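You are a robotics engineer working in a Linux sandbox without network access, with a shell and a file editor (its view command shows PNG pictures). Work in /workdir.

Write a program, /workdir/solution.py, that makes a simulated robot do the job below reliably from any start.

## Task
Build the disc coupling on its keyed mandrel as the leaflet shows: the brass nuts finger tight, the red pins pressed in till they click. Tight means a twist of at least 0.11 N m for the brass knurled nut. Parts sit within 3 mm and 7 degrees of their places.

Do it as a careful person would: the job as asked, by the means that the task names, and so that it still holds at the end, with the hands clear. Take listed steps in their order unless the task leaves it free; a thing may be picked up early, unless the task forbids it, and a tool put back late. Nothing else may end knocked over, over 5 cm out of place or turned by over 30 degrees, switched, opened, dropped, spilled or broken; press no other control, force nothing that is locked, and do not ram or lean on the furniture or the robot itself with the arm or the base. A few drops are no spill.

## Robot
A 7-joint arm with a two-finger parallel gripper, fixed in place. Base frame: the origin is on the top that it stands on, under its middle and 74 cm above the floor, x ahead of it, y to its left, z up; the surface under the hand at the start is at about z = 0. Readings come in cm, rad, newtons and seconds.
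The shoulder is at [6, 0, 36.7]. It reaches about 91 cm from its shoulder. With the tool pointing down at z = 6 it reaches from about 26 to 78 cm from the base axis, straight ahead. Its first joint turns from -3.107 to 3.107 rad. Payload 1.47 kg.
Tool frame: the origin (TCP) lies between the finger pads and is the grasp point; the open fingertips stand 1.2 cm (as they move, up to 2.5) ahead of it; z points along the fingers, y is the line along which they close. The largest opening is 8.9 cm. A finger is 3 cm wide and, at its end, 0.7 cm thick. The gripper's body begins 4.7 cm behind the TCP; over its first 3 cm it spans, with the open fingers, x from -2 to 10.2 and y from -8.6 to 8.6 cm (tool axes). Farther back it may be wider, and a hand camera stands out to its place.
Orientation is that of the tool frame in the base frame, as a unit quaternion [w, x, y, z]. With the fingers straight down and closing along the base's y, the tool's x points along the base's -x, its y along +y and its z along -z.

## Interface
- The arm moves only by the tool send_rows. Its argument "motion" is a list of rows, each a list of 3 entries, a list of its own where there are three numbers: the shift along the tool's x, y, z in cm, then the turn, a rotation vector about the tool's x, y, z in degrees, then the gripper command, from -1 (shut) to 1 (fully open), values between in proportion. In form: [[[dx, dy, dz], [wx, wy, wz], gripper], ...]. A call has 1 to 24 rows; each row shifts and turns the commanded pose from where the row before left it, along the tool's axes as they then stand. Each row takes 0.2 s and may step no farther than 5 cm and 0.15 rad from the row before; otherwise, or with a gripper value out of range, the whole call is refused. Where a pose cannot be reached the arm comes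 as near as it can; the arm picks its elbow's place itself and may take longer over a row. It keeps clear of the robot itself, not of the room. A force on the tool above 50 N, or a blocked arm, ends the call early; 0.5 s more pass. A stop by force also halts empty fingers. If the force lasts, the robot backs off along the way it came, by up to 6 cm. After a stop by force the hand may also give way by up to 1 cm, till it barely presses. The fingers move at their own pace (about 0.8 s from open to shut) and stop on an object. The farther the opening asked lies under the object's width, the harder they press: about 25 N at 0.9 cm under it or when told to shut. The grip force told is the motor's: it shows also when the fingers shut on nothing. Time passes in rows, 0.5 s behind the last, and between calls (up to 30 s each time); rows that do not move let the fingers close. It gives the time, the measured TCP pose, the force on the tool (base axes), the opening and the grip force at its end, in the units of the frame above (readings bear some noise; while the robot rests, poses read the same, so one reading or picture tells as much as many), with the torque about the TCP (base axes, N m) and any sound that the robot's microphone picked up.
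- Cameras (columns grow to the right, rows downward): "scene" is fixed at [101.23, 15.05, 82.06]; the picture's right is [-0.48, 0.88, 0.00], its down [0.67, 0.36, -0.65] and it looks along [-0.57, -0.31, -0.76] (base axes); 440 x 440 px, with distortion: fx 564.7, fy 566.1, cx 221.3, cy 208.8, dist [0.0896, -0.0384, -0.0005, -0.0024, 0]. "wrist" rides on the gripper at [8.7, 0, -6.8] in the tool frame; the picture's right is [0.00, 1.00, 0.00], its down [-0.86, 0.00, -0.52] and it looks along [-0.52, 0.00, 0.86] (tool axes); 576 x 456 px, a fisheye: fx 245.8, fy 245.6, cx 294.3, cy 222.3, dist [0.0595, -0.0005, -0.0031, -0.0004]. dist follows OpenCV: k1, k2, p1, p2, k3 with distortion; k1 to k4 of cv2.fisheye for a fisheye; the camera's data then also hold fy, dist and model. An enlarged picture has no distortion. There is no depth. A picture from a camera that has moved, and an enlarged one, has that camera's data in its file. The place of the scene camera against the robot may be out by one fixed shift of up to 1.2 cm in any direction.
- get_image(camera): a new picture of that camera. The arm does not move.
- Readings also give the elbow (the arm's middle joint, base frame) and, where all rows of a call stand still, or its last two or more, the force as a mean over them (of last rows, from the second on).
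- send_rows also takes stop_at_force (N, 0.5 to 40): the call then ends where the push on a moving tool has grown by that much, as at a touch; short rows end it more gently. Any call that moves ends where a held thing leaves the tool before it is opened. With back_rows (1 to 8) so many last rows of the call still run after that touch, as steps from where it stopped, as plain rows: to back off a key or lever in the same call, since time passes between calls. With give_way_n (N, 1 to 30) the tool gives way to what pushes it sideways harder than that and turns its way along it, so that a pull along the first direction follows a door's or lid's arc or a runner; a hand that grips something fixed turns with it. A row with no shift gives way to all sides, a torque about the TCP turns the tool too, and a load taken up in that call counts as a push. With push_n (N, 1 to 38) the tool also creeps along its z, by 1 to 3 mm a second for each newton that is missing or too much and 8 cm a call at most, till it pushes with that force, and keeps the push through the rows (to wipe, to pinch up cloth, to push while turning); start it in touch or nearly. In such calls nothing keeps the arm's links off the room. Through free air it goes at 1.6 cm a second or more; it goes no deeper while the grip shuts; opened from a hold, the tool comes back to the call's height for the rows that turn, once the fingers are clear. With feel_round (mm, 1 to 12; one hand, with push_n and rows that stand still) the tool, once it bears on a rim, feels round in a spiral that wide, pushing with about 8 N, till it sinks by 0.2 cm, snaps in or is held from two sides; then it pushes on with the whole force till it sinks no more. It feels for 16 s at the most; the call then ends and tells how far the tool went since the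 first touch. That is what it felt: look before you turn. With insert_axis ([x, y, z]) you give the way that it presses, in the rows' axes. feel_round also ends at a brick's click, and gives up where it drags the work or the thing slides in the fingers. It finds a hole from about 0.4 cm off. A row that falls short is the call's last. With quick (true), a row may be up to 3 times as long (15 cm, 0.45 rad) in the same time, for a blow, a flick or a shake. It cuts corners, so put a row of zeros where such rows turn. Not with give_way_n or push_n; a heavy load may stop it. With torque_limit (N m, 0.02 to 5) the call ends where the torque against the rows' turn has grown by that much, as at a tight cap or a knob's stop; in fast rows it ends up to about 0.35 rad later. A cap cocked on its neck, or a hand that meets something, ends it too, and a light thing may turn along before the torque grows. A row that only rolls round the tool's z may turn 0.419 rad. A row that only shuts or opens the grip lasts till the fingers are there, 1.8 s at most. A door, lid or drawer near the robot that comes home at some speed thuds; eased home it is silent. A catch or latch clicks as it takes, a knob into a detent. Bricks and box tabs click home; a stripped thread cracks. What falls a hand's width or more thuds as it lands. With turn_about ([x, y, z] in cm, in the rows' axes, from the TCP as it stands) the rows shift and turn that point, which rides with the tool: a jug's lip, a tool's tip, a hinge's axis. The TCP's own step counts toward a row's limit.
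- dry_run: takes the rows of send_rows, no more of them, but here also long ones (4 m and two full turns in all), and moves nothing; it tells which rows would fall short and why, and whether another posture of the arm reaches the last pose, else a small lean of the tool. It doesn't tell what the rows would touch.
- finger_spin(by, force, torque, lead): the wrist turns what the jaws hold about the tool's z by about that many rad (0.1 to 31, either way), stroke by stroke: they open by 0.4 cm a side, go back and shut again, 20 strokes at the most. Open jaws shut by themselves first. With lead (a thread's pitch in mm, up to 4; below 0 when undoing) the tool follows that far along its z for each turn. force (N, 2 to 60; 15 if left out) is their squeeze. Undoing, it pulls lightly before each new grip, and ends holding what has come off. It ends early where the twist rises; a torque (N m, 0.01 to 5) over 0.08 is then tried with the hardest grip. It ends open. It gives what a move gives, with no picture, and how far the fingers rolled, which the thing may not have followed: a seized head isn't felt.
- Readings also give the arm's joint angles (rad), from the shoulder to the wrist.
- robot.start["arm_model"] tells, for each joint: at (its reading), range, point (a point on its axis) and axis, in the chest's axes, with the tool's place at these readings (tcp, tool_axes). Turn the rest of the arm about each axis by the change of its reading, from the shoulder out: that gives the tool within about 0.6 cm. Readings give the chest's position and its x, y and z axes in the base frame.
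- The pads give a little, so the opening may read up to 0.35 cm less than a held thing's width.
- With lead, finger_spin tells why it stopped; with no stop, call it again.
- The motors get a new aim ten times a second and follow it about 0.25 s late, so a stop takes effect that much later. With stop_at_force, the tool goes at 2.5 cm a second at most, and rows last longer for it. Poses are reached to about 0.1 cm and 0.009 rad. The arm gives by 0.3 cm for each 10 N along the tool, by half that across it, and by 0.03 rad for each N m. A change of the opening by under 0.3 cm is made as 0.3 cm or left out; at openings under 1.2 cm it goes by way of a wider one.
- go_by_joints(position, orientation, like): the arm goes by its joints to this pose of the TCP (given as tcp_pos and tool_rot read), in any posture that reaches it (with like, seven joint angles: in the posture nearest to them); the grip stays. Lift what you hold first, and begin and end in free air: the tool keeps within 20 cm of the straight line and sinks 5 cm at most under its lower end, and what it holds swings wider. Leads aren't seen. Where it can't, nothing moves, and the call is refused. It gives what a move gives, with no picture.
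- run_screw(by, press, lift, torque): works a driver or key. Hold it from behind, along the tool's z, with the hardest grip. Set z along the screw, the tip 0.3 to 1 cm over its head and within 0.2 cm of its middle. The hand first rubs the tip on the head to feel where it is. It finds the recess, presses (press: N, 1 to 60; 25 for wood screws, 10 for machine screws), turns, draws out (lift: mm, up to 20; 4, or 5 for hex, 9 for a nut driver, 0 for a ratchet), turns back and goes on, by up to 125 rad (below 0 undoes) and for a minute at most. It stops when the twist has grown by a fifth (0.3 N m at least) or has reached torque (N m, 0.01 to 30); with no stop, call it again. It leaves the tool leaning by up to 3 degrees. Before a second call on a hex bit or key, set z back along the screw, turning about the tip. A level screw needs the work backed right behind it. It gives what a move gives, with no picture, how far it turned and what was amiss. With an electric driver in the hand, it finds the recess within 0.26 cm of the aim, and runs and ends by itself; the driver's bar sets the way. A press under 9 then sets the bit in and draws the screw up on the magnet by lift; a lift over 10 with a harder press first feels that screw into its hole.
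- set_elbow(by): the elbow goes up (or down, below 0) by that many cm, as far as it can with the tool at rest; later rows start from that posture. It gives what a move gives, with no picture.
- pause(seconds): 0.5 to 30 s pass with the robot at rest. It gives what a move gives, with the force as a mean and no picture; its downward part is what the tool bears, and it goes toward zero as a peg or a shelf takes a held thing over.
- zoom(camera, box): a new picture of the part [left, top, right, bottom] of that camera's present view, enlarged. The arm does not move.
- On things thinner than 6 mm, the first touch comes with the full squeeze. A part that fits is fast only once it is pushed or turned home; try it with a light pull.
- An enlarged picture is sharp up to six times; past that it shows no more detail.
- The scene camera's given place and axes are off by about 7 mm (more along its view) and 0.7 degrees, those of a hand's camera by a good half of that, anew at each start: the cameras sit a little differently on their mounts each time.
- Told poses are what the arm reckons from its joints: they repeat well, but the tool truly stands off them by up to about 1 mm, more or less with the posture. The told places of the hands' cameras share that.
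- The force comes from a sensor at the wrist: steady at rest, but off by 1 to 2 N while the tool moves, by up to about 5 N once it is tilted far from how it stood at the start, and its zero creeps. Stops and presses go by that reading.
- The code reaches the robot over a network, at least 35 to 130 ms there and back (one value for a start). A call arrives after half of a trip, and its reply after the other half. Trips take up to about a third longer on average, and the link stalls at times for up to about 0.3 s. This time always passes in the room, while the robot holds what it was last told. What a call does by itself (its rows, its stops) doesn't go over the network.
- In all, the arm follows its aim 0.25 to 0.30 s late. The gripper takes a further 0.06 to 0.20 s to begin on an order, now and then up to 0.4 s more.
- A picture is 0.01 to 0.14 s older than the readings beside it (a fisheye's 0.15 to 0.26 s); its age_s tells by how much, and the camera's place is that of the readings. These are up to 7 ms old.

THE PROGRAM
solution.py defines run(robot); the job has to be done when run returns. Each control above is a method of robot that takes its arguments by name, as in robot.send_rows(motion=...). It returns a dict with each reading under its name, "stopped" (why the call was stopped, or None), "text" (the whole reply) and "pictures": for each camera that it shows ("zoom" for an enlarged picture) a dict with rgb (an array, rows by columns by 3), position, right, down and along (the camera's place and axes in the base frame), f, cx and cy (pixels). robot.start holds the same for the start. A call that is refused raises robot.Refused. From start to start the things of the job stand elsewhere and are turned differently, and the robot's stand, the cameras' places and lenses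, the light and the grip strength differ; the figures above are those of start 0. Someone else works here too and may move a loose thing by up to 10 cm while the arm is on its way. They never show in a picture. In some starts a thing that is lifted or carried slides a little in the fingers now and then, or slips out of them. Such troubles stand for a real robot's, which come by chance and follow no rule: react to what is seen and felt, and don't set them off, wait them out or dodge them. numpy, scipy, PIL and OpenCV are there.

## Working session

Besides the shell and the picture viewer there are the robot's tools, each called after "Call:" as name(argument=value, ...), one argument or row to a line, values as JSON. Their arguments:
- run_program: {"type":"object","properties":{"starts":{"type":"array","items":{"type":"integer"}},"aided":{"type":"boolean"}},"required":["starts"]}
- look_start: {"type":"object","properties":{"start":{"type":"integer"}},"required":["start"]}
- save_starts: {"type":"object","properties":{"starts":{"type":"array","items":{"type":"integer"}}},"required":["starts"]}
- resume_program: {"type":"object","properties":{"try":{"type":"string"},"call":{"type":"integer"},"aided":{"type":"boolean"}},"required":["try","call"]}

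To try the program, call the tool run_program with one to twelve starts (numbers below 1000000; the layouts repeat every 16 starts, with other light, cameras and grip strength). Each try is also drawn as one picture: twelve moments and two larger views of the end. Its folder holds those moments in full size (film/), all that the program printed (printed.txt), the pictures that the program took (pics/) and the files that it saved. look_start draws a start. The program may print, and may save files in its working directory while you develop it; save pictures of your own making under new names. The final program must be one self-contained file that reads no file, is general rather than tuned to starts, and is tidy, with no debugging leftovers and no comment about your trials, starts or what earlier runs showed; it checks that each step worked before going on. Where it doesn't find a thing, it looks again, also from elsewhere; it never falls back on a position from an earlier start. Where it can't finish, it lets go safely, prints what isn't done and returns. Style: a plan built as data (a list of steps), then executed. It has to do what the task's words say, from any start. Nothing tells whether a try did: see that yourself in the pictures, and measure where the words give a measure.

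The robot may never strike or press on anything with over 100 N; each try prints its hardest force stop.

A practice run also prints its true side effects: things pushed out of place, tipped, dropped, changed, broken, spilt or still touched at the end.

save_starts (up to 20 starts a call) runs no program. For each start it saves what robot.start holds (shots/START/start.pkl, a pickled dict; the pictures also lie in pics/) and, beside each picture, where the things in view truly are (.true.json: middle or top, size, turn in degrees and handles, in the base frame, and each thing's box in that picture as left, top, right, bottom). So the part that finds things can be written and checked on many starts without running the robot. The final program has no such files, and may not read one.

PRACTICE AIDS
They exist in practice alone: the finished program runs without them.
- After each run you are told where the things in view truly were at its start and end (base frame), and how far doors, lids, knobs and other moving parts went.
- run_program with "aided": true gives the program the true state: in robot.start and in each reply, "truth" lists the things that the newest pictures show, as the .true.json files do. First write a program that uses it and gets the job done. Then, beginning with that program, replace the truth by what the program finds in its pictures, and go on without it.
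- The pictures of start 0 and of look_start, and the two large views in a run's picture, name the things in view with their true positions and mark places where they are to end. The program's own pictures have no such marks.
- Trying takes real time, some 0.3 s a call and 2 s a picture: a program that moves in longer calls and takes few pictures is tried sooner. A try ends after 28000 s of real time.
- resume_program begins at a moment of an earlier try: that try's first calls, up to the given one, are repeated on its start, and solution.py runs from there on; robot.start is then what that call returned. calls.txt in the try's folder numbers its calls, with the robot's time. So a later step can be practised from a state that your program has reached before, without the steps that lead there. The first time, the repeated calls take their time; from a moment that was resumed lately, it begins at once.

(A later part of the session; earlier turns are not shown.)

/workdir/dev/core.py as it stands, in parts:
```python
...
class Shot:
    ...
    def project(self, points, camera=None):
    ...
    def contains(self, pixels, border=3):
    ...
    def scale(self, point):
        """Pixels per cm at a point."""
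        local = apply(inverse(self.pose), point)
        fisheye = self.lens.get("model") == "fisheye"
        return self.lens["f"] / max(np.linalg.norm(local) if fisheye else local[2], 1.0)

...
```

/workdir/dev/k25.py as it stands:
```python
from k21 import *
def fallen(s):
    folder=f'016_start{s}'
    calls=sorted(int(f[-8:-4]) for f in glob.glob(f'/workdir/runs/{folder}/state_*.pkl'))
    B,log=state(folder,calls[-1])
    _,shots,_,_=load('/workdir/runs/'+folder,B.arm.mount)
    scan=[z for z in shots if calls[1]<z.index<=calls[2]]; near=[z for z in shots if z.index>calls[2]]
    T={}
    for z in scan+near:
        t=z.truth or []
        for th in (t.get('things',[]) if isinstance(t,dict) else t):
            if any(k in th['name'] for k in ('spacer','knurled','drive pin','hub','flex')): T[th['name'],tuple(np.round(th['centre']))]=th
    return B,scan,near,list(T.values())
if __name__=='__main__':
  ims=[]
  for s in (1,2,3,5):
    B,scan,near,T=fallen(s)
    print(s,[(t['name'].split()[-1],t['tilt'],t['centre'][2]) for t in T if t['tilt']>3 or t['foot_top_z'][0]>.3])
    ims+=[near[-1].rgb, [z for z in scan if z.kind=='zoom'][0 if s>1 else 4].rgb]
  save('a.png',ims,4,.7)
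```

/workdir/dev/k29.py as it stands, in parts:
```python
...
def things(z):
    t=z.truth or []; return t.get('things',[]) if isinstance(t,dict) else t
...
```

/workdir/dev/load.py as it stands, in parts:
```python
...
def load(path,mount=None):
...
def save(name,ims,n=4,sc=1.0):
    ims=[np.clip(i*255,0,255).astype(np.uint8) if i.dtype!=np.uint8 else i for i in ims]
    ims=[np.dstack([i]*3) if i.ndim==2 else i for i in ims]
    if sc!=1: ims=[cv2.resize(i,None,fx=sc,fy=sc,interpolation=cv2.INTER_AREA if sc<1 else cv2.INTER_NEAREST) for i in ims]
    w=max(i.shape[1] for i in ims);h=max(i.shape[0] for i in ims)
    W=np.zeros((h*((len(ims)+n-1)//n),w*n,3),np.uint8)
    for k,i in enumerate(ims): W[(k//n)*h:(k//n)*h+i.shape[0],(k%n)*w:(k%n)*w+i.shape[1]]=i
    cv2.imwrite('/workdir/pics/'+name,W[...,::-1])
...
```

Call:
run_program(
  starts=[1,2,3,5],
  aided=true,
)

```text
start 1: the program ran to its end; ended at 789 s after 437 calls; force stops 0; side effects: none; picture: runs/019_start1/film.png
truly, at the start (base frame, cm): studded hub middle [32.5, -49.4, 2.5], turned 148.0 degrees; bushed flex ring middle [21.4, -66.1, 0.7], turned -47.0 degrees; drilled hub middle [10.5, -44.5, 1.4], turned -121.0 degrees; spacer bush middle [8.2, -32.5, 0.5], turned 69.0 degrees; spacer bush middle [23.6, -36.6, 0.5], turned -132.0 degrees; spacer bush middle [26.6, -56.8, 0.5], turned 15.0 degrees; brass knurled nut middle [33.7, -36.2, 0.8], turned 47.0 degrees; red drive pin middle [11.8, -29.8, 0.7], turned -123.0 degrees; brass knurled nut middle [38.2, -40.8, 0.8], turned -30.0 degrees; red drive pin middle [5.5, -57.0, 0.7], turned -51.0 degrees; brass knurled nut middle [12.8, -63.6, 0.8], turned 4.0 degrees; red drive pin middle [19.8, -33.7, 0.7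], turned -127.0 degrees; pin block middle [4.0, -29.2, 1.2], turned 135.0 degrees
truly, at the end (base frame, cm): studded hub middle [31.8, -36.0, 3.7], turned 107.0 degrees; bushed flex ring middle [21.4, -66.1, 0.7], turned -47.0 degrees; drilled hub middle [10.5, -44.5, 1.4], turned -121.0 degrees; spacer bush middle [8.2, -32.5, 0.5], turned 69.0 degrees; spacer bush middle [23.6, -36.6, 0.5], turned -132.0 degrees; spacer bush middle [26.6, -56.8, 0.5], turned 15.0 degrees; brass knurled nut middle [33.7, -36.2, 0.8], turned 47.0 degrees; red drive pin middle [11.8, -29.8, 0.7], turned -123.0 degrees; brass knurled nut middle [38.2, -40.8, 0.8], turned -30.0 degrees; red drive pin middle [5.5, -57.0, 0.7], turned -51.0 degrees; brass knurled nut middle [12.8, -63.6, 0.8], turned 4.0 degrees; red drive pin middle [19.8, -33.7, 0.7], turned -127.0 degrees; cylinder barrel middle [45.4, -70.6, 3.2], turned 135.0 degrees; nut block middle [38.0, -63.1, 0.5], turned 135.0 degrees; leaflet middle [-0.2, -71.9, 13.3], turned 141.0 degrees; blue wiper ring middle [47.5, -81.2, 0.5], turned -45.0 degrees
fit the studded hub: the studded hub has slipped out of the fingers
fit the studded hub: no studded hub can be taken hold of
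fit the studded hub: no studded hub can be taken hold of
fit the studded hub: no studded hub can be taken hold of
fit the studded hub: no studded hub can be taken hold of
fit the studded hub: no studded hub can be taken hold of
fit the studded hub: no studded hub can be taken hold of
fit the studded hub: no studded hub can be taken hold of
fit the studded hub: no studded hub can be taken hold of
Not done: fit the studded hub, fit spacer bush 1, fit spacer bush 2, fit spacer bush 3, fit the flex ring, start brass nut 1, tighten brass nut 1, start brass nut 2, tighten brass nut 2, start brass nut 3, tighten brass nut 3, fit the drilled hub, insert red pin 1, press red pin 1, insert red pin 2, press red pin 2, insert red pin 3, press red pin 3
cpu 664.6 calls 438

start 2: the program ran to its end; ended at 1018 s after 595 calls; force stops 0; side effects: none; picture: runs/019_start2/film.png
truly, at the start (base frame, cm): studded hub middle [43.8, -28.0, 2.5], turned 48.0 degrees; bushed flex ring middle [39.1, -47.8, 0.7], turned -23.0 degrees; drilled hub middle [27.7, -14.1, 1.4], turned -140.0 degrees; spacer bush middle [47.0, -19.5, 0.5], turned 64.0 degrees; spacer bush middle [24.9, -27.9, 0.5], turned -75.0 degrees; spacer bush middle [33.0, -18.3, 0.5], turned -111.0 degrees; brass knurled nut middle [23.0, -39.7, 0.8], turned -128.0 degrees; red drive pin middle [43.0, -6.9, 0.7], turned 125.0 degrees; brass knurled nut middle [63.9, -34.1, 0.8], turned -142.0 degrees; red drive pin middle [30.2, -40.0, 0.7], turned -64.0 degrees; brass knurled nut middle [32.5, -31.0, 0.8], turned 148.0 degrees; red drive pin middle [24.1, -23.4, 0.7], turned 57.0 degrees; pin block middle [18.2, -8.0, 1.2], turned 135.0 degrees
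truly, at the end (base frame, cm): studded hub middle [51.9, -21.8, 2.5], turned -164.0 degrees; bushed flex ring middle [39.1, -47.8, 0.7], turned -23.0 degrees; drilled hub middle [27.7, -14.1, 1.4], turned -140.0 degrees; spacer bush middle [47.0, -19.5, 0.5], turned 64.0 degrees; spacer bush middle [24.9, -27.9, 0.5], turned -75.0 degrees; spacer bush middle [51.8, -11.9, 0.5], turned -81.0 degrees; brass knurled nut middle [23.0, -39.7, 0.8], turned -128.0 degrees; red drive pin middle [43.0, -6.9, 0.7], turned 125.0 degrees; brass knurled nut middle [63.9, -34.1, 0.8], turned -142.0 degrees; red drive pin middle [30.2, -40.0, 0.7], turned -64.0 degrees; brass knurled nut middle [32.5, -31.0, 0.8], turned 148.0 degrees; red drive pin middle [24.1, -23.4, 0.7], turned 57.0 degrees; cylinder barrel middle [59.6, -49.3, 3.2], turned 135.0 degrees; blue wiper ring middle [61.7, -59.9, 0.5], turned -45.0 degrees; front cap middle [68.2, -52.8, 1.6], turned 123.0 degrees; nut block middle [52.1, -41.9, 0.5], turned 135.0 degrees
fit the studded hub: the studded hub has slipped out of the fingers
fit the studded hub: the arm was stopped on its way: the held thing left the tool; the commanded pose is now the measured one
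fit the studded hub: no studded hub is to be seen
fit the studded hub: no studded hub can be taken hold of
fit the studded hub: no studded hub is to be seen
fit the studded hub: no studded hub is to be seen
fit the studded hub: no studded hub is to be seen
fit the studded hub: no studded hub is to be seen
fit the studded hub: no studded hub is to be seen
Not done: fit the studded hub, fit spacer bush 1, fit spacer bush 2, fit spacer bush 3, fit the flex ring, start brass nut 1, tighten brass nut 1, start brass nut 2, tighten brass nut 2, start brass nut 3, tighten brass nut 3, fit the drilled hub, insert red pin 1, press red pin 1, insert red pin 2, press red pin 2, insert red pin 3, press red pin 3
cpu 652.7 calls 596

start 3: the program ran to its end; ended at 600 s after 380 calls; force stops 0; side effects: none; picture: runs/019_start3/film.png
truly, at the start (base frame, cm): studded hub middle [55.7, -22.3, 2.5], turned 141.0 degrees; bushed flex ring middle [40.5, -41.4, 0.7], turned -121.0 degrees; drilled hub middle [43.7, -7.0, 1.4], turned -101.0 degrees; spacer bush middle [27.8, -5.3, 0.5], turned 170.0 degrees; spacer bush middle [34.7, -22.3, 0.5], turned 138.0 degrees; spacer bush middle [33.6, 1.1, 0.5], turned 162.0 degrees; brass knurled nut middle [28.4, -12.0, 0.8], turned -27.0 degrees; red drive pin middle [39.4, -29.0, 0.7], turned -65.0 degrees; brass knurled nut middle [30.6, -31.4, 0.8], turned 17.0 degrees; red drive pin middle [26.0, -17.5, 0.7], turned 57.0 degrees; brass knurled nut middle [65.3, -40.5, 0.8], turned 90.0 degrees; red drive pin middle [19.4, -17.8, 0.7], turned -8.0 degrees
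truly, at the end (base frame, cm): studded hub middle [65.4, -33.2, 2.5], turned -74.0 degrees; bushed flex ring middle [40.5, -41.4, 0.7], turned -121.0 degrees; drilled hub middle [43.7, -7.0, 1.4], turned -101.0 degrees; spacer bush middle [27.8, -5.3, 0.5], turned 170.0 degrees; spacer bush middle [48.6, -31.6, 0.5], turned 48.0 degrees; spacer bush middle [33.6, 1.1, 0.5], turned 162.0 degrees; brass knurled nut middle [28.4, -12.0, 0.8], turned -27.0 degrees; red drive pin middle [39.4, -29.0, 0.7], turned -65.0 degrees; brass knurled nut middle [30.6, -31.4, 0.8], turned 17.0 degrees; red drive pin middle [26.0, -17.5, 0.7], turned 57.0 degrees; brass knurled nut middle [65.3, -40.5, 0.8], turned 90.0 degrees; red drive pin middle [19.4, -17.8, 0.7], turned -8.0 degrees; cylinder barrel middle [63.1, -45.8, 3.2], turned 135.0 degrees; nut block middle [55.7, -38.4, 0.5], turned 135.0 degrees; leaflet middle [16.3, -43.3, 13.3], turned 138.0 degrees; blue wiper ring middle [65.2, -56.4, 0.5], turned -45.0 degrees
fit the studded hub: the studded hub has slipped out of the fingers
fit the studded hub: no studded hub can be taken hold of
fit the studded hub: no studded hub can be taken hold of
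fit the studded hub: no studded hub can be taken hold of
fit the studded hub: no studded hub can be taken hold of
fit the studded hub: no studded hub can be taken hold of
fit the studded hub: no studded hub can be taken hold of
fit the studded hub: no studded hub can be taken hold of
fit the studded hub: no studded hub can be taken hold of
Not done: fit the studded hub, fit spacer bush 1, fit spacer bush 2, fit spacer bush 3, fit the flex ring, start brass nut 1, tighten brass nut 1, start brass nut 2, tighten brass nut 2, start brass nut 3, tighten brass nut 3, fit the drilled hub, insert red pin 1, press red pin 1, insert red pin 2, press red pin 2, insert red pin 3, press red pin 3
cpu 361.9 calls 381

start 5: the program ran to its end; ended at 863 s after 494 calls; force stops 0; side effects: none; picture: runs/019_start5/film.png
truly, at the start (base frame, cm): studded hub middle [64.7, -21.2, 2.5], turned 13.0 degrees; bushed flex ring middle [44.8, -38.7, 0.7], turned 149.0 degrees; drilled hub middle [31.2, -16.7, 1.4], turned -11.0 degrees; spacer bush middle [53.5, -16.8, 0.5], turned 166.0 degrees; spacer bush middle [43.2, -25.2, 0.5], turned 87.0 degrees; spacer bush middle [27.1, -25.7, 0.5], turned -66.0 degrees; brass knurled nut middle [50.4, -24.5, 0.8], turned -5.0 degrees; red drive pin middle [53.6, -30.1, 0.7], turned -71.0 degrees; brass knurled nut middle [55.0, -3.7, 0.8], turned 83.0 degrees; red drive pin middle [35.1, 8.7, 0.7], turned -160.0 degrees; brass knurled nut middle [36.1, -26.4, 0.8], turned -149.0 degrees; red drive pin middle [19.4, 10.4, 0.7], turned -101.0 degrees; leaflet middle [22.7, -47.1, 13.3], turned 133.0 degrees; pin block middle [25.2, -0.9, 1.2], turned 135.0 degrees
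truly, at the end (base frame, cm): studded hub middle [58.4, -11.2, 2.4], turned -157.0 degrees; bushed flex ring middle [44.8, -38.7, 0.7], turned 149.0 degrees; drilled hub middle [31.2, -16.7, 1.4], turned -11.0 degrees; spacer bush middle [53.5, -16.8, 0.5], turned 166.0 degrees; spacer bush middle [43.2, -25.2, 0.5], turned 87.0 degrees; spacer bush middle [27.1, -25.7, 0.5], turned -66.0 degrees; brass knurled nut middle [50.4, -24.5, 0.8], turned -5.0 degrees; red drive pin middle [54.4, -35.7, 0.7], turned -49.0 degrees; brass knurled nut middle [55.0, -3.7, 0.8], turned 83.0 degrees; brass knurled nut middle [36.1, -26.4, 0.8], turned -149.0 degrees; red drive pin middle [19.4, 10.4, 0.7], turned -101.0 degrees; nut block middle [59.2, -34.9, 0.5], turned 135.0 degrees; pin block middle [25.2, -0.9, 1.2], turned 135.0 degrees; cylinder barrel middle [66.6, -42.3, 3.2], turned 135.0 degrees
fit the studded hub: the studded hub has slipped out of the fingers
fit the studded hub: the studded hub has been turned over and has to be found anew
fit the studded hub: the studded hub has been turned over and has to be found anew
fit the studded hub: the studded hub has been turned over and has to be found anew
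fit the studded hub: the studded hub has been turned over and has to be found anew
fit the studded hub: the studded hub has been turned over and has to be found anew
fit the studded hub: the studded hub has been turned over and has to be found anew
fit the studded hub: the studded hub has been turned over and has to be found anew
fit the studded hub: the studded hub has been turned over and has to be found anew
Not done: fit the studded hub, fit spacer bush 1, fit spacer bush 2, fit spacer bush 3, fit the flex ring, start brass nut 1, tighten brass nut 1, start brass nut 2, tighten brass nut 2, start brass nut 3, tighten brass nut 3, fit the drilled hub, insert red pin 1, press red pin 1, insert red pin 2, press red pin 2, insert red pin 3, press red pin 3
cpu 397.2 calls 495
```

```bash
cd /workdir; for s in 1 2 3 5; do echo == $s; awk '/DROPPED/{f=1} f' runs/019_start$s/trace.txt | sed -E "s/\('(space|brass|red p|flex |drill)[^)]*\),? ?//g" | cut -c1-190 | head -22; done; cd dev; cat > k33.py <<'E'
from k29 import *
ims=[]
for s in (1,2,3,5):
    log,sh,_,m=load(f'/workdir/runs/019_start{s}')
    last=None; best=[]
    for z in sh:
        for t in things(z):
            if t['name']=='studded hub':
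                key=(t['centre'],t['tilt'],t['yaw'])
                if key!=last: print(s,z.index,key); best.append([9e9,None]); last=key
                if z.kind=='zoom':
                    p=z.project(np.array(t['centre'])); d=np.linalg.norm(z.eye-t['centre'])+50*(not z.contains(p,60))
                    if d<best[-1][0]: best[-1]=[d,z,p,z.scale(np.array(t['centre']))]
    for b in best[1:4]:
        if b[1] is None: continue
        u,v=b[2].astype(int); r=int(b[3]*8); ims.append(cv2.resize(np.pad(b[1].rgb,((900,900),(900,900),(0,0)))[v+900-r:v+900+r,u+900-r:u+900+r],(380,380),interpolation=cv2.INTER_CUBIC))
save('a.png',ims,4)
E
python k33.py | head -40
```

```text
< truncated: earlier output is in /tmp/bash_jobs.1000/0177f28f1c5c/stdout >
0 looked again {'studded hub': 1} []
260 REFUSED go_by_joints it found no way there; nothing moved
287 fallen studded hub [0.54]
== 2
87 DROPPED studded hub [44.59 -28.71 10.47]
88 SETBACK the studded hub has slipped out of the fingers
95 REFUSED go_by_joints it found no way there; nothing moved
104 REFUSED go_by_joints it found no way there; nothing moved
125 looked again {} [('studd', 0, [43.2, -37.5, 0.0]), ]
125 fetch studded hub 0 0.88
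129 pinpoint studded hub 0.80 [-0.06 -0.01 0.00] 0 0
132 at grasp [0.04 0.05 -0.00 -0.003 -0.001 -0.002] [0.50 -0.20 -0.40]
133 shut 7.01 7.04 [0.74 -0.16 -0.20]
134 lifted [0.40 -0.10 -3.50] 7.01
137 STOPPED go_by_joints the held thing left the tool; the commanded pose is now the measured one [38.92, -25.07, 12.48] 3.39
137 SETBACK the arm was stopped on its way: the held thing left the tool; the commanded pose is now the measured one
145 REFUSED go_by_joints it found no way there; nothing moved
154 REFUSED go_by_joints it found no way there; nothing moved
175 looked again {'studded hub': 1} []
208 looked again {'studded hub': 1} []
208 SETBACK no studded hub is to be seen
215 REFUSED go_by_joints it found no way there; nothing moved
224 REFUSED go_by_joints it found no way there; nothing moved
245 fallen studded hub [0.31]
245 looked again {} [('studd', 62.7, [2.3, -33.3, 1.7])]
245 SETBACK no studded hub can be taken hold of
== 3
89 DROPPED studded hub [56.54 -21.76 10.58]
90 SETBACK the studded hub has slipped out of the fingers
97 REFUSED go_by_joints it found no way there; nothing moved
102 REFUSED go_by_joints it found no way there; nothing moved
127 fallen studded hub [0.53, 0.38]
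127 looked again {} [('studd', 62.7, [51.8, 9.4, 1.7])]
127 SETBACK no studded hub can be taken hold of
133 REFUSED go_by_joints it found no way there; nothing moved
138 REFUSED go_by_joints it found no way there; nothing moved
163 fallen studded hub [0.48, 0.42]
163 looked again {} [('studd', 62.7, [52.2, 8.9, 1.7])]
163 SETBACK no studded hub can be taken hold of
169 REFUSED go_by_joints it found no way there; nothing moved
174 REFUSED go_by_joints it found no way there; nothing moved
199 fallen studded hub [0.46, 0.47]
199 looked again {} [('studd', 62.7, [52.6, 8.5, 1.7])]
199 SETBACK no studded hub can be taken hold of
205 REFUSED go_by_joints it found no way there; nothing moved
210 REFUSED go_by_joints it found no way there; nothing moved
235 fallen studded hub [0.47, 0.47]
235 looked again {} [('studd', 62.7, [52.6, 8.5, 1.7])]
235 SETBACK no studded hub can be taken hold of
== 5
64 DROPPED studded hub [64.75 -22.32 10.44]
65 SETBACK the studded hub has slipped out of the fingers
73 REFUSED go_by_joints it found no way there; nothing moved
98 fallen studded hub [0.61, 0.38, 0.34]
98 looked again {} [('studd', 62.7, [56.2, -27.9, 1.7])]
98 relocate studded hub [56.20 -27.91 1.69]
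102 pinpoint studded hub 0.54 [-0.04 -0.01 0.00] 62.70 62.70
105 at grasp [0.01 -0.04 0.05 -0.004 -0.003 0.001] [0.00 0.00 -0.10]
106 shut 2.28 2.25 [0.07 -0.03 0.07]
107 lifted [-0.10 -0.10 -3.90] 2.24
114 set down studded hub [0.06 -0.06 3.52] [0.60 -0.20 -3.50] stopped in row 8: the force on the tool changed by as much as was asked; the commanded pose now lies on the row's line, as far a
117 SETBACK the studded hub has been turned over and has to be found anew
126 REFUSED go_by_joints it found no way there; nothing moved
151 fallen studded hub [0.58, 0.43, 0.49]
151 looked again {} [('studd', 62.7, [63.6, -9.5, 1.7])]
151 relocate studded hub [63.57 -9.54 1.69]
156 pinpoint studded hub 0.68 [-0.00 -0.06 0.01] 62.70 62.70
159 at grasp [0.01 -0.03 -0.06 0.001 -0.000 0.003] [0.50 -0.10 -0.50]
160 shut 2.24 2.25 [0.75 0.17 -0.18]
161 lifted [0.50 -0.40 -3.80] 2.24
168 set down studded hub [-0.03 -0.06 3.72] [0.90 -0.60 -3.50] stopped in row 8: the force on the tool changed by as much as was asked; the commanded pose now lies on the row's line, as far 
171 SETBACK the studded hub has been turned over and has to be found anew
Still running in the background as job /tmp/bash_jobs.1000/0177f28f1c5c (pid 5904).
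```

View /workdir/pics/a.png

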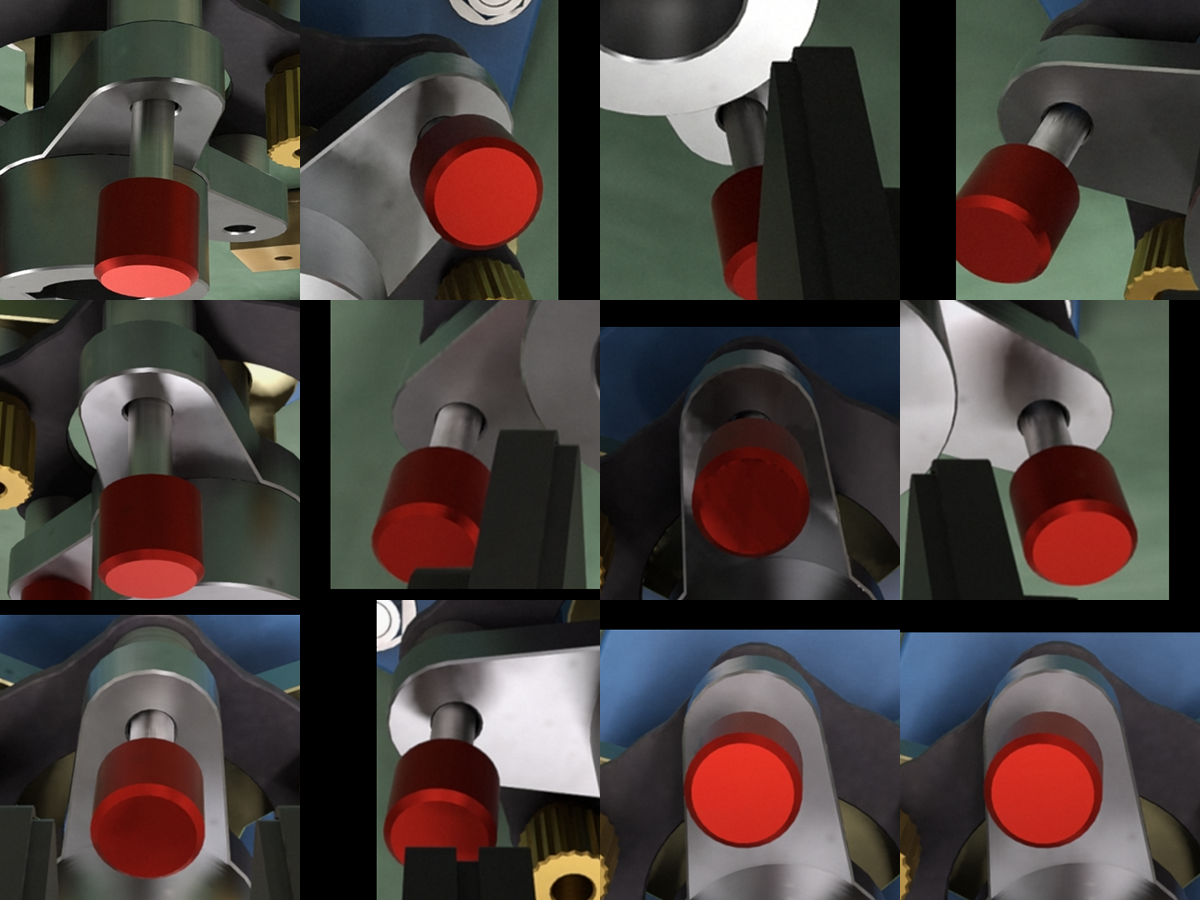

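```bash
cd /workdir; cat /tmp/bash_jobs.1000/0177f28f1c5c/stdout | tail -40; ps aux | grep python | head; wc -l src/*; ls runs | tail -8
```

```text
127 looked again {} [('studd', 62.7, [51.8, 9.4, 1.7])]
127 SETBACK no studded hub can be taken hold of
133 REFUSED go_by_joints it found no way there; nothing moved
138 REFUSED go_by_joints it found no way there; nothing moved
163 fallen studded hub [0.48, 0.42]
163 looked again {} [('studd', 62.7, [52.2, 8.9, 1.7])]
163 SETBACK no studded hub can be taken hold of
169 REFUSED go_by_joints it found no way there; nothing moved
174 REFUSED go_by_joints it found no way there; nothing moved
199 fallen studded hub [0.46, 0.47]
199 looked again {} [('studd', 62.7, [52.6, 8.5, 1.7])]
199 SETBACK no studded hub can be taken hold of
205 REFUSED go_by_joints it found no way there; nothing moved
210 REFUSED go_by_joints it found no way there; nothing moved
235 fallen studded hub [0.47, 0.47]
235 looked again {} [('studd', 62.7, [52.6, 8.5, 1.7])]
235 SETBACK no studded hub can be taken hold of
== 5
64 DROPPED studded hub [64.75 -22.32 10.44]
65 SETBACK the studded hub has slipped out of the fingers
73 REFUSED go_by_joints it found no way there; nothing moved
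98 fallen studded hub [0.61, 0.38, 0.34]
98 looked again {} [('studd', 62.7, [56.2, -27.9, 1.7])]
98 relocate studded hub [56.20 -27.91 1.69]
102 pinpoint studded hub 0.54 [-0.04 -0.01 0.00] 62.70 62.70
105 at grasp [0.01 -0.04 0.05 -0.004 -0.003 0.001] [0.00 0.00 -0.10]
106 shut 2.28 2.25 [0.07 -0.03 0.07]
107 lifted [-0.10 -0.10 -3.90] 2.24
114 set down studded hub [0.06 -0.06 3.52] [0.60 -0.20 -3.50] stopped in row 8: the force on the tool changed by as much as was asked; the commanded pose now lies on the row's line, as far a
117 SETBACK the studded hub has been turned over and has to be found anew
126 REFUSED go_by_joints it found no way there; nothing moved
151 fallen studded hub [0.58, 0.43, 0.49]
151 looked again {} [('studd', 62.7, [63.6, -9.5, 1.7])]
151 relocate studded hub [63.57 -9.54 1.69]
156 pinpoint studded hub 0.68 [-0.00 -0.06 0.01] 62.70 62.70
159 at grasp [0.01 -0.03 -0.06 0.001 -0.000 0.003] [0.50 -0.10 -0.50]
160 shut 2.24 2.25 [0.75 0.17 -0.18]
161 lifted [0.50 -0.40 -3.80] 2.24
168 set down studded hub [-0.03 -0.06 3.72] [0.90 -0.60 -3.50] stopped in row 8: the force on the tool changed by as much as was asked; the commanded pose now lies on the row's line, as far 
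171 SETBACK the studded hub has been turned over and has to be found anew
agent     5954  0.0  0.0   4320  2680 ?        S    22:05   0:00 grep python
    99 src/a_geometry.py
   260 src/b_shapes.py
   271 src/c_vision.py
   184 src/d_arm.py
   363 src/e_bench.py
   343 src/f_plan.py
   235 src/g_scout.py
   333 src/h_builder.py
    46 src/i_plan.py
  2134 total
016_start3
016_start5
017_start6
018_start6
019_start1
019_start2
019_start3
019_start5
```

```bash
cd /workdir; cat src/a_geometry.py src/b_shapes.py
```

```text
"""Builds the disc coupling on its keyed mandrel.

The hand camera surveys the bench and is calibrated on the mandrel's plate.  Each part is
then located by fitting its known outline to enlarged pictures: on the bench, in the
fingers, and again once it is in place.  Lengths are in cm, angles in rad, and a pose is a
4 x 4 matrix.
"""
import re
from collections import Counter, namedtuple
from contextlib import suppress
from functools import lru_cache
from itertools import chain, islice, permutations, product

import cv2
import numpy as np
from scipy.spatial.transform import Rotation

DEG = np.pi / 180
THIRD = 2 * np.pi / 3
UP = np.array([0.0, 0.0, 1.0])


class Setback(Exception):
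    """An action did not work out; the step may be tried again."""


# ---------------------------------------------------------------- geometry

def frame(position=(0, 0, 0), rotation=np.eye(3)):
    pose = np.eye(4)
    pose[:3, :3], pose[:3, 3] = rotation, position
    return pose


def shift(x=0.0, y=0.0, z=0.0):
    return frame((x, y, z))


def turn(x=0.0, y=0.0, z=0.0):
    return frame(rotation=Rotation.from_rotvec([x, y, z]).as_matrix())


def twist(step):
    """The pose for three shifts followed by a rotation vector."""
    return frame(step[:3], Rotation.from_rotvec(step[3:]).as_matrix())


def untwist(pose):
    return np.concatenate([pose[:3, 3], Rotation.from_matrix(pose[:3, :3]).as_rotvec()])


def inverse(pose):
    return frame(-pose[:3, 3] @ pose[:3, :3], pose[:3, :3].T)


def between(first, second, share):
    return first @ twist(share * untwist(inverse(first) @ second))


def apply(pose, points):
    return np.asarray(points, float) @ pose[:3, :3].T + pose[:3, 3]


def raised(pose, height):
    return shift(z=height) @ pose


def yaw_of(pose):
    return np.arctan2(pose[1, 0], pose[0, 0])


def levelled(pose):
    """The pose stood upright on the bench."""
    return shift(*pose[:2, 3]) @ turn(z=yaw_of(pose))


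def wrap(angle, period=2 * np.pi):
    return (angle + period / 2) % period - period / 2


def polar(radius, angle):
    return radius * np.cos(angle), radius * np.sin(angle)


def gap(first, second):
    """Horizontal distance between two poses."""
    return float(np.hypot(*(first[:2, 3] - second[:2, 3])))


def lean_between(first, second):
    """Angle between the z axes of two poses."""
    return float(np.arccos(np.clip(first[:3, 2] @ second[:3, 2], -1, 1)))


def hand_down(heading, tilt=0.0):
    """Fingers down with the camera towards `heading`; a positive tilt lifts the camera."""
    return turn(z=heading) @ turn(x=np.pi) @ turn(y=tilt)


# ---------------------------------------------------------------- shapes of things

BOLT_CIRCLE = 3.8
PLATE_TOP, MANDREL_TOP = 1.0, 7.4
HUB_HEIGHT, FLANGE, STUD_TOP = 2.8, 0.9, 4.9
BUSH_HEIGHT, NUT_HEIGHT, RING_THICKNESS, RING_HEIGHT = 1.0, 1.6, 0.3, 1.3
PIN_SHANK, PIN_LENGTH = 2.0, 3.2
STAND_TOP, COLUMN_RADIUS, COLUMN_TOP, TALLEST = 10.0, 6.5, 42.0, 27.5
KEY_SIDE = [k * THIRD for k in range(3)]
STUD_SIDE = [np.pi + k * THIRD for k in range(3)]


def disc(radius, cx=0.0, cy=0.0):
    return lambda x, y: np.hypot(x - cx, y - cy) - radius


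def slab(x0, x1, y0, y1):
    return lambda x, y: np.maximum(np.maximum(x0 - x, x - x1), np.maximum(y0 - y, y - y1))


def arm_half_width(x):
    return 1.0 + 0.124 * (BOLT_CIRCLE - x)


def spider(first_arm):
    """Signed distance to a hub's three-armed flange."""
    def distance(x, y):
        radius = np.hypot(x, y)
        along, across = polar(radius, wrap(np.arctan2(y, x) - first_arm, THIRD))
        arm = np.where(along < BOLT_CIRCLE, abs(across) - arm_half_width(along),
                       np.hypot(along - BOLT_CIRCLE, across) - 0.98)
        return np.minimum(arm, radius - 1.9)
    return distance


def ring_radius(angle):
    return np.interp(abs(wrap(angle, np.pi / 3)) / DEG, [0, 3, 6, 9, 12, 15, 18, 21, 24, 30],
                     [4.7, 4.67, 4.57, 4.42, 4.23, 4.1, 4.01, 3.93, 3.89, 3.88])


def ring_blank(x, y):
    radius = np.hypot(x, y)
    return np.maximum(radius - ring_radius(np.arctan2(y, x)), 2.4 - radius)


def curve(points):
    """Edge samples (point and tangent) midway between successive points."""
    points = np.asarray(points, float)
    steps = np.diff(points, axis=0)
    return np.hstack([points[:-1] + steps / 2, steps / np.linalg.norm(steps, axis=1)[:, None]])


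def line(start, end, count):
    return curve(np.linspace(start, end, count + 1))


def arc(radius, z, count, centre=(0, 0), start=0.0, end=2 * np.pi):
    angle = start + (end - start) * (np.arange(count) + 0.5) / count
    x, y = polar(radius, angle)
    return np.column_stack([x + centre[0], y + centre[1], np.full(count, z),
                            -np.sin(angle), np.cos(angle), np.zeros(count)])


def moved(pose, edges):
    return np.hstack([apply(pose, edges[:, :3]), edges[:, 3:] @ pose[:3, :3].T])


def spider_edges(arms, z):
    one = np.vstack([arc(0.98, z, 12, (BOLT_CIRCLE, 0), -1.35, 1.35)]
                    + [line((1.7, side * arm_half_width(1.7), z), (BOLT_CIRCLE, side, z), 9)
                       for side in (-1, 1)])
    return np.vstack([moved(turn(z=angle), one) for angle in arms])


class Shape:
    """Upright prisms (outline, bottom, top) with the edges that pictures show of them.

    `rims` are fixed edges; `barrels` (x, y, radius, bottom, top) are cylinders whose
    outline depends on where the camera is.
    """

    def __init__(self, solids, rims=(), barrels=(), extent=5.3):
        self.solids, self.barrels, self.extent = solids, barrels, extent
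        self.rims = np.vstack(rims) if len(rims) else np.zeros((0, 6))
        self._skin = None

    def edges(self, eye):
        found = [self.rims]
        for x, y, radius, bottom, top in self.barrels:
            towards = np.arctan2(eye[1] - y, eye[0] - x)
            spread = np.arccos(min(1.0, radius / max(np.hypot(eye[0] - x, eye[1] - y), 1e-6)))
            for side in (-1, 1):
                dx, dy = polar(radius, towards + side * spread)
                found.append(line((x + dx, y + dy, bottom), (x + dx, y + dy, top),
                                  int(np.clip(7 * (top - bottom), 4, 14))))
        return np.vstack(found)

    def hides(self, points, eye, margin):
        """Which points the shape, grown by `margin`, hides from the eye (all in its frame)."""
        rays = eye - points
        rise = np.where(abs(rays[:, 2]) < 1e-6, 1e-6, rays[:, 2])
        hidden = np.zeros(len(points), bool)
        for outline, bottom, top in self.solids:
            ends = np.array([bottom - margin - points[:, 2], top + margin - points[:, 2]]) / rise
            near, far = np.clip(np.sort(ends, axis=0), 0, 1)
            along = near[:, None] + (far - near)[:, None] * np.linspace(0, 1, 24) ** 1.6
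            distance = outline(points[:, :1] + along * rays[:, :1],
                               points[:, 1:2] + along * rays[:, 1:2])
            hidden |= (far > near) & (distance.min(axis=1) < margin)
        return hidden

    def covers(self, point, margin):
        """Whether a point lies over or under the shape, grown by `margin`."""
        return any(outline(point[0], point[1]) < margin for outline, _, _ in self.solids)

    @property
    def skin(self):
        """Points that cover the surface."""
        if self._skin is None:
            x, y = np.meshgrid(*[np.arange(-self.extent, self.extent, 0.14)] * 2)
            points = []
            for outline, bottom, top in self.solids:
                distance = outline(x, y)
                for z in np.linspace(bottom, top, int((top - bottom) / 0.14) + 2):
                    keep = (distance < 0.06) & ((distance > -0.1) | (z in (bottom, top)))
                    points.append(np.column_stack([x[keep], y[keep], np.full(keep.sum(), z)]))
            self._skin = np.vstack(points)
        return self._skin


def make_mandrel():
    corners = [(4.8, -5.2), (4.8, 5.2), (-4.8, 5.2), (-4.8, -5.2)]
    bolts = list(product((-3.7, 3.7), (-4.1, 4.1)))
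    sides = [line((*corners[k - 1], PLATE_TOP), (*corners[k], PLATE_TOP), 30)[1:-1]
             for k in range(4)]
    return Shape(
        [(slab(-4.8, 4.8, -5.2, 5.2), 0, PLATE_TOP), (disc(1.0), PLATE_TOP, MANDREL_TOP - 0.27),
         (disc(0.8), PLATE_TOP, MANDREL_TOP),
         (slab(0, 1.3, -0.3, 0.3), PLATE_TOP, MANDREL_TOP - 0.3)]
        + [(disc(0.62, *bolt), PLATE_TOP, PLATE_TOP + 0.7) for bolt in bolts],
        sides + [arc(0.88, PLATE_TOP + 0.13, 20, bolt) for bolt in bolts]
        + [arc(0.8, MANDREL_TOP, 32), arc(1.0, MANDREL_TOP - 0.27, 32)])


def make_studded_hub():
    studs = [polar(BOLT_CIRCLE, angle) for angle in STUD_SIDE]
    return Shape(
        [(disc(1.9), 0, HUB_HEIGHT), (spider(np.pi), HUB_HEIGHT - FLANGE, HUB_HEIGHT)]
        + [(disc(0.3, *stud), HUB_HEIGHT, STUD_TOP - 0.1) for stud in studs],
        [spider_edges(STUD_SIDE, HUB_HEIGHT), arc(1.03, HUB_HEIGHT, 30, start=0.45, end=5.83)]
        + [arc(1.91, HUB_HEIGHT, 4, start=a - 0.25, end=a + 0.25) for a in KEY_SIDE]
        + [arc(0.205, STUD_TOP, 10, stud) for stud in studs],
        [(*stud, 0.3, HUB_HEIGHT + 0.3, STUD_TOP - 0.2) for stud in studs])


def make_drilled_hub():
    return Shape(
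        [(disc(1.9), 0, HUB_HEIGHT), (spider(0), 0, FLANGE)],
        [spider_edges(KEY_SIDE, FLANGE), arc(1.03, HUB_HEIGHT, 30, start=0.45, end=5.83),
         arc(1.89, HUB_HEIGHT, 48)]
        + [arc(0.33, FLANGE, 14, polar(BOLT_CIRCLE, angle)) for angle in KEY_SIDE],
        [(0, 0, 1.9, FLANGE + 0.3, HUB_HEIGHT - 0.1)])


def make_ring():
    bushes = [polar(BOLT_CIRCLE, angle) for angle in KEY_SIDE]
    angle = np.linspace(0, 2 * np.pi, 121)
    outline = curve(np.column_stack([*polar(ring_radius(angle), angle), np.zeros(121)]))
    return Shape(
        [(ring_blank, 0, RING_THICKNESS)]
        + [(disc(0.7, *bush), 0, RING_HEIGHT) for bush in bushes],
        [moved(shift(z=z), edges) for z in (0, RING_THICKNESS)
         for edges in (outline, arc(2.4, 0, 44))]
        + [arc(0.335, RING_THICKNESS, 14, polar(BOLT_CIRCLE, a)) for a in STUD_SIDE]
        + [arc(0.67, RING_HEIGHT, 24, bush) for bush in bushes]
        + [arc(0.4, RING_HEIGHT, 12, bush) for bush in bushes])


def make_spacer():
    return Shape([(disc(0.7), 0, BUSH_HEIGHT)],
                 [arc(0.672, BUSH_HEIGHT, 40), arc(0.39, BUSH_HEIGHT, 20), arc(0.695, 0.03, 28),
                  arc(0.39, 0, 20)],
                 [(0, 0, 0.7, 0.1, BUSH_HEIGHT - 0.1)], extent=0.9)


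def make_nut():
    """The knurled end is up, the plain skirt down."""
    return Shape([(disc(0.78), 0.3, NUT_HEIGHT - 0.05), (disc(0.7), 0, NUT_HEIGHT)],
                 [arc(0.735, NUT_HEIGHT, 40), arc(0.375, NUT_HEIGHT, 20), arc(0.655, 0, 28),
                  arc(0.41, 0, 24)],
                 [(0, 0, 0.78, 0.4, NUT_HEIGHT - 0.1)], extent=0.9)


def make_pin():
    """The tip is at the origin and the head is up."""
    return Shape([(disc(0.3), 0.35, PIN_SHANK), (disc(0.7), PIN_SHANK, PIN_LENGTH - 0.1),
                  (disc(0.6), PIN_SHANK, PIN_LENGTH), (disc(0.17), 0, 0.35)],
                 [arc(0.7, PIN_SHANK, 40), arc(0.7, PIN_LENGTH - 0.1, 28),
                  arc(0.6, PIN_LENGTH, 28), arc(0.17, 0, 12)],
                 [(0, 0, 0.3, 0.4, PIN_SHANK - 0.05),
                  (0, 0, 0.7, PIN_SHANK + 0.05, PIN_LENGTH - 0.15)], extent=0.8)


def make_block(height):
    corners = [(2, -5.8, height), (2, 5.8, height), (-2, 5.8, height), (-2, -5.8, height)]
    return Shape([(slab(-2, 2, -5.8, 5.8), 0, height)],
                 [line(corners[k - 1], corners[k], 36 if k % 2 else 14) for k in range(4)],
                 extent=6.3)


SHAPES = {"nut block": make_block(1.0), "pin block": make_block(2.4),
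          "mandrel": make_mandrel(), "studded hub": make_studded_hub(),
          "drilled hub": make_drilled_hub(), "flex ring": make_ring(),
          "spacer bush": make_spacer(), "brass nut": make_nut(), "red pin": make_pin()}

STAND = Shape([(slab(-16, 13.6, -13, 22), 6, STAND_TOP)], extent=22.5)
MAX_OPENING, FINGER_HALF_WIDTH = 8.9, 1.52


def tip_depth(opening):
    """How far the fingertips stand ahead of the TCP."""
    return float(np.interp(opening, [0, 1.5, 2.2, 3, 4, 5.5, 6.8, 7.5, 8.9],
                           [2.4, 2.48, 2.5, 2.47, 2.4, 2.16, 1.89, 1.71, 1.2]))


def hand_boxes(opening):
    """Boxes (x0, x1, y0, y1, z0, z1) in the tool frame: eight of the fingers, then the rest."""
    tip, half = tip_depth(opening), opening / 2
    finger = [(FINGER_HALF_WIDTH, 0, 0.7, 4, 0), (1.05, 0.7, 1.35, 4, 0.9),
              (1.45, 0.3, 2.2, 6.5, 3.7), (1.0, 2.2, min(5.3, 8.7 - half), 9, 5.4)]
    boxes = [(-wide, wide, *sorted((side * (half + inner), side * (half + outer))),
              tip - back, tip - front)
             for wide, inner, outer, back, front in finger for side in (-1, 1)]
    return boxes + [(-2.3, 3.0, -5.1, 5.1, -9, -4.7), (-3.8, 3.8, -5, 5, -22, -9),
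                    (-5.6, -3.2, -1.8, 1.8, -12, -8.3), (7.6, 11, -1.6, 1.6, -10, -6.6),
                    (3.8, 7.6, -0.6, 0.6, -12.5, -9)]


def hand_shape(opening):
    return Shape([(slab(*box[:4]), *box[4:]) for box in hand_boxes(opening)[:9]])


@lru_cache
def hand_points(opening):
    """Points on the surface of the fingers, and on that of the rest of the hand."""
    clouds = []
    for index, box in enumerate(hand_boxes(opening)):
        spacing = 0.3 if index < 4 else 1.0
        axes = [np.linspace(low, high, int((high - low) / spacing) + 2)
                for low, high in zip(box[::2], box[1::2])]
        points = np.stack(np.meshgrid(*axes), axis=-1).reshape(-1, 3)
        clouds.append(points[((points == box[::2]) | (points == box[1::2])).any(axis=1)])
    return np.vstack(clouds[:4]), np.vstack(clouds[4:])


def hand_cloud(opening):
    fingers, rest = hand_points(round(opening, 1))
    return np.vstack([fingers[::7], rest])
```

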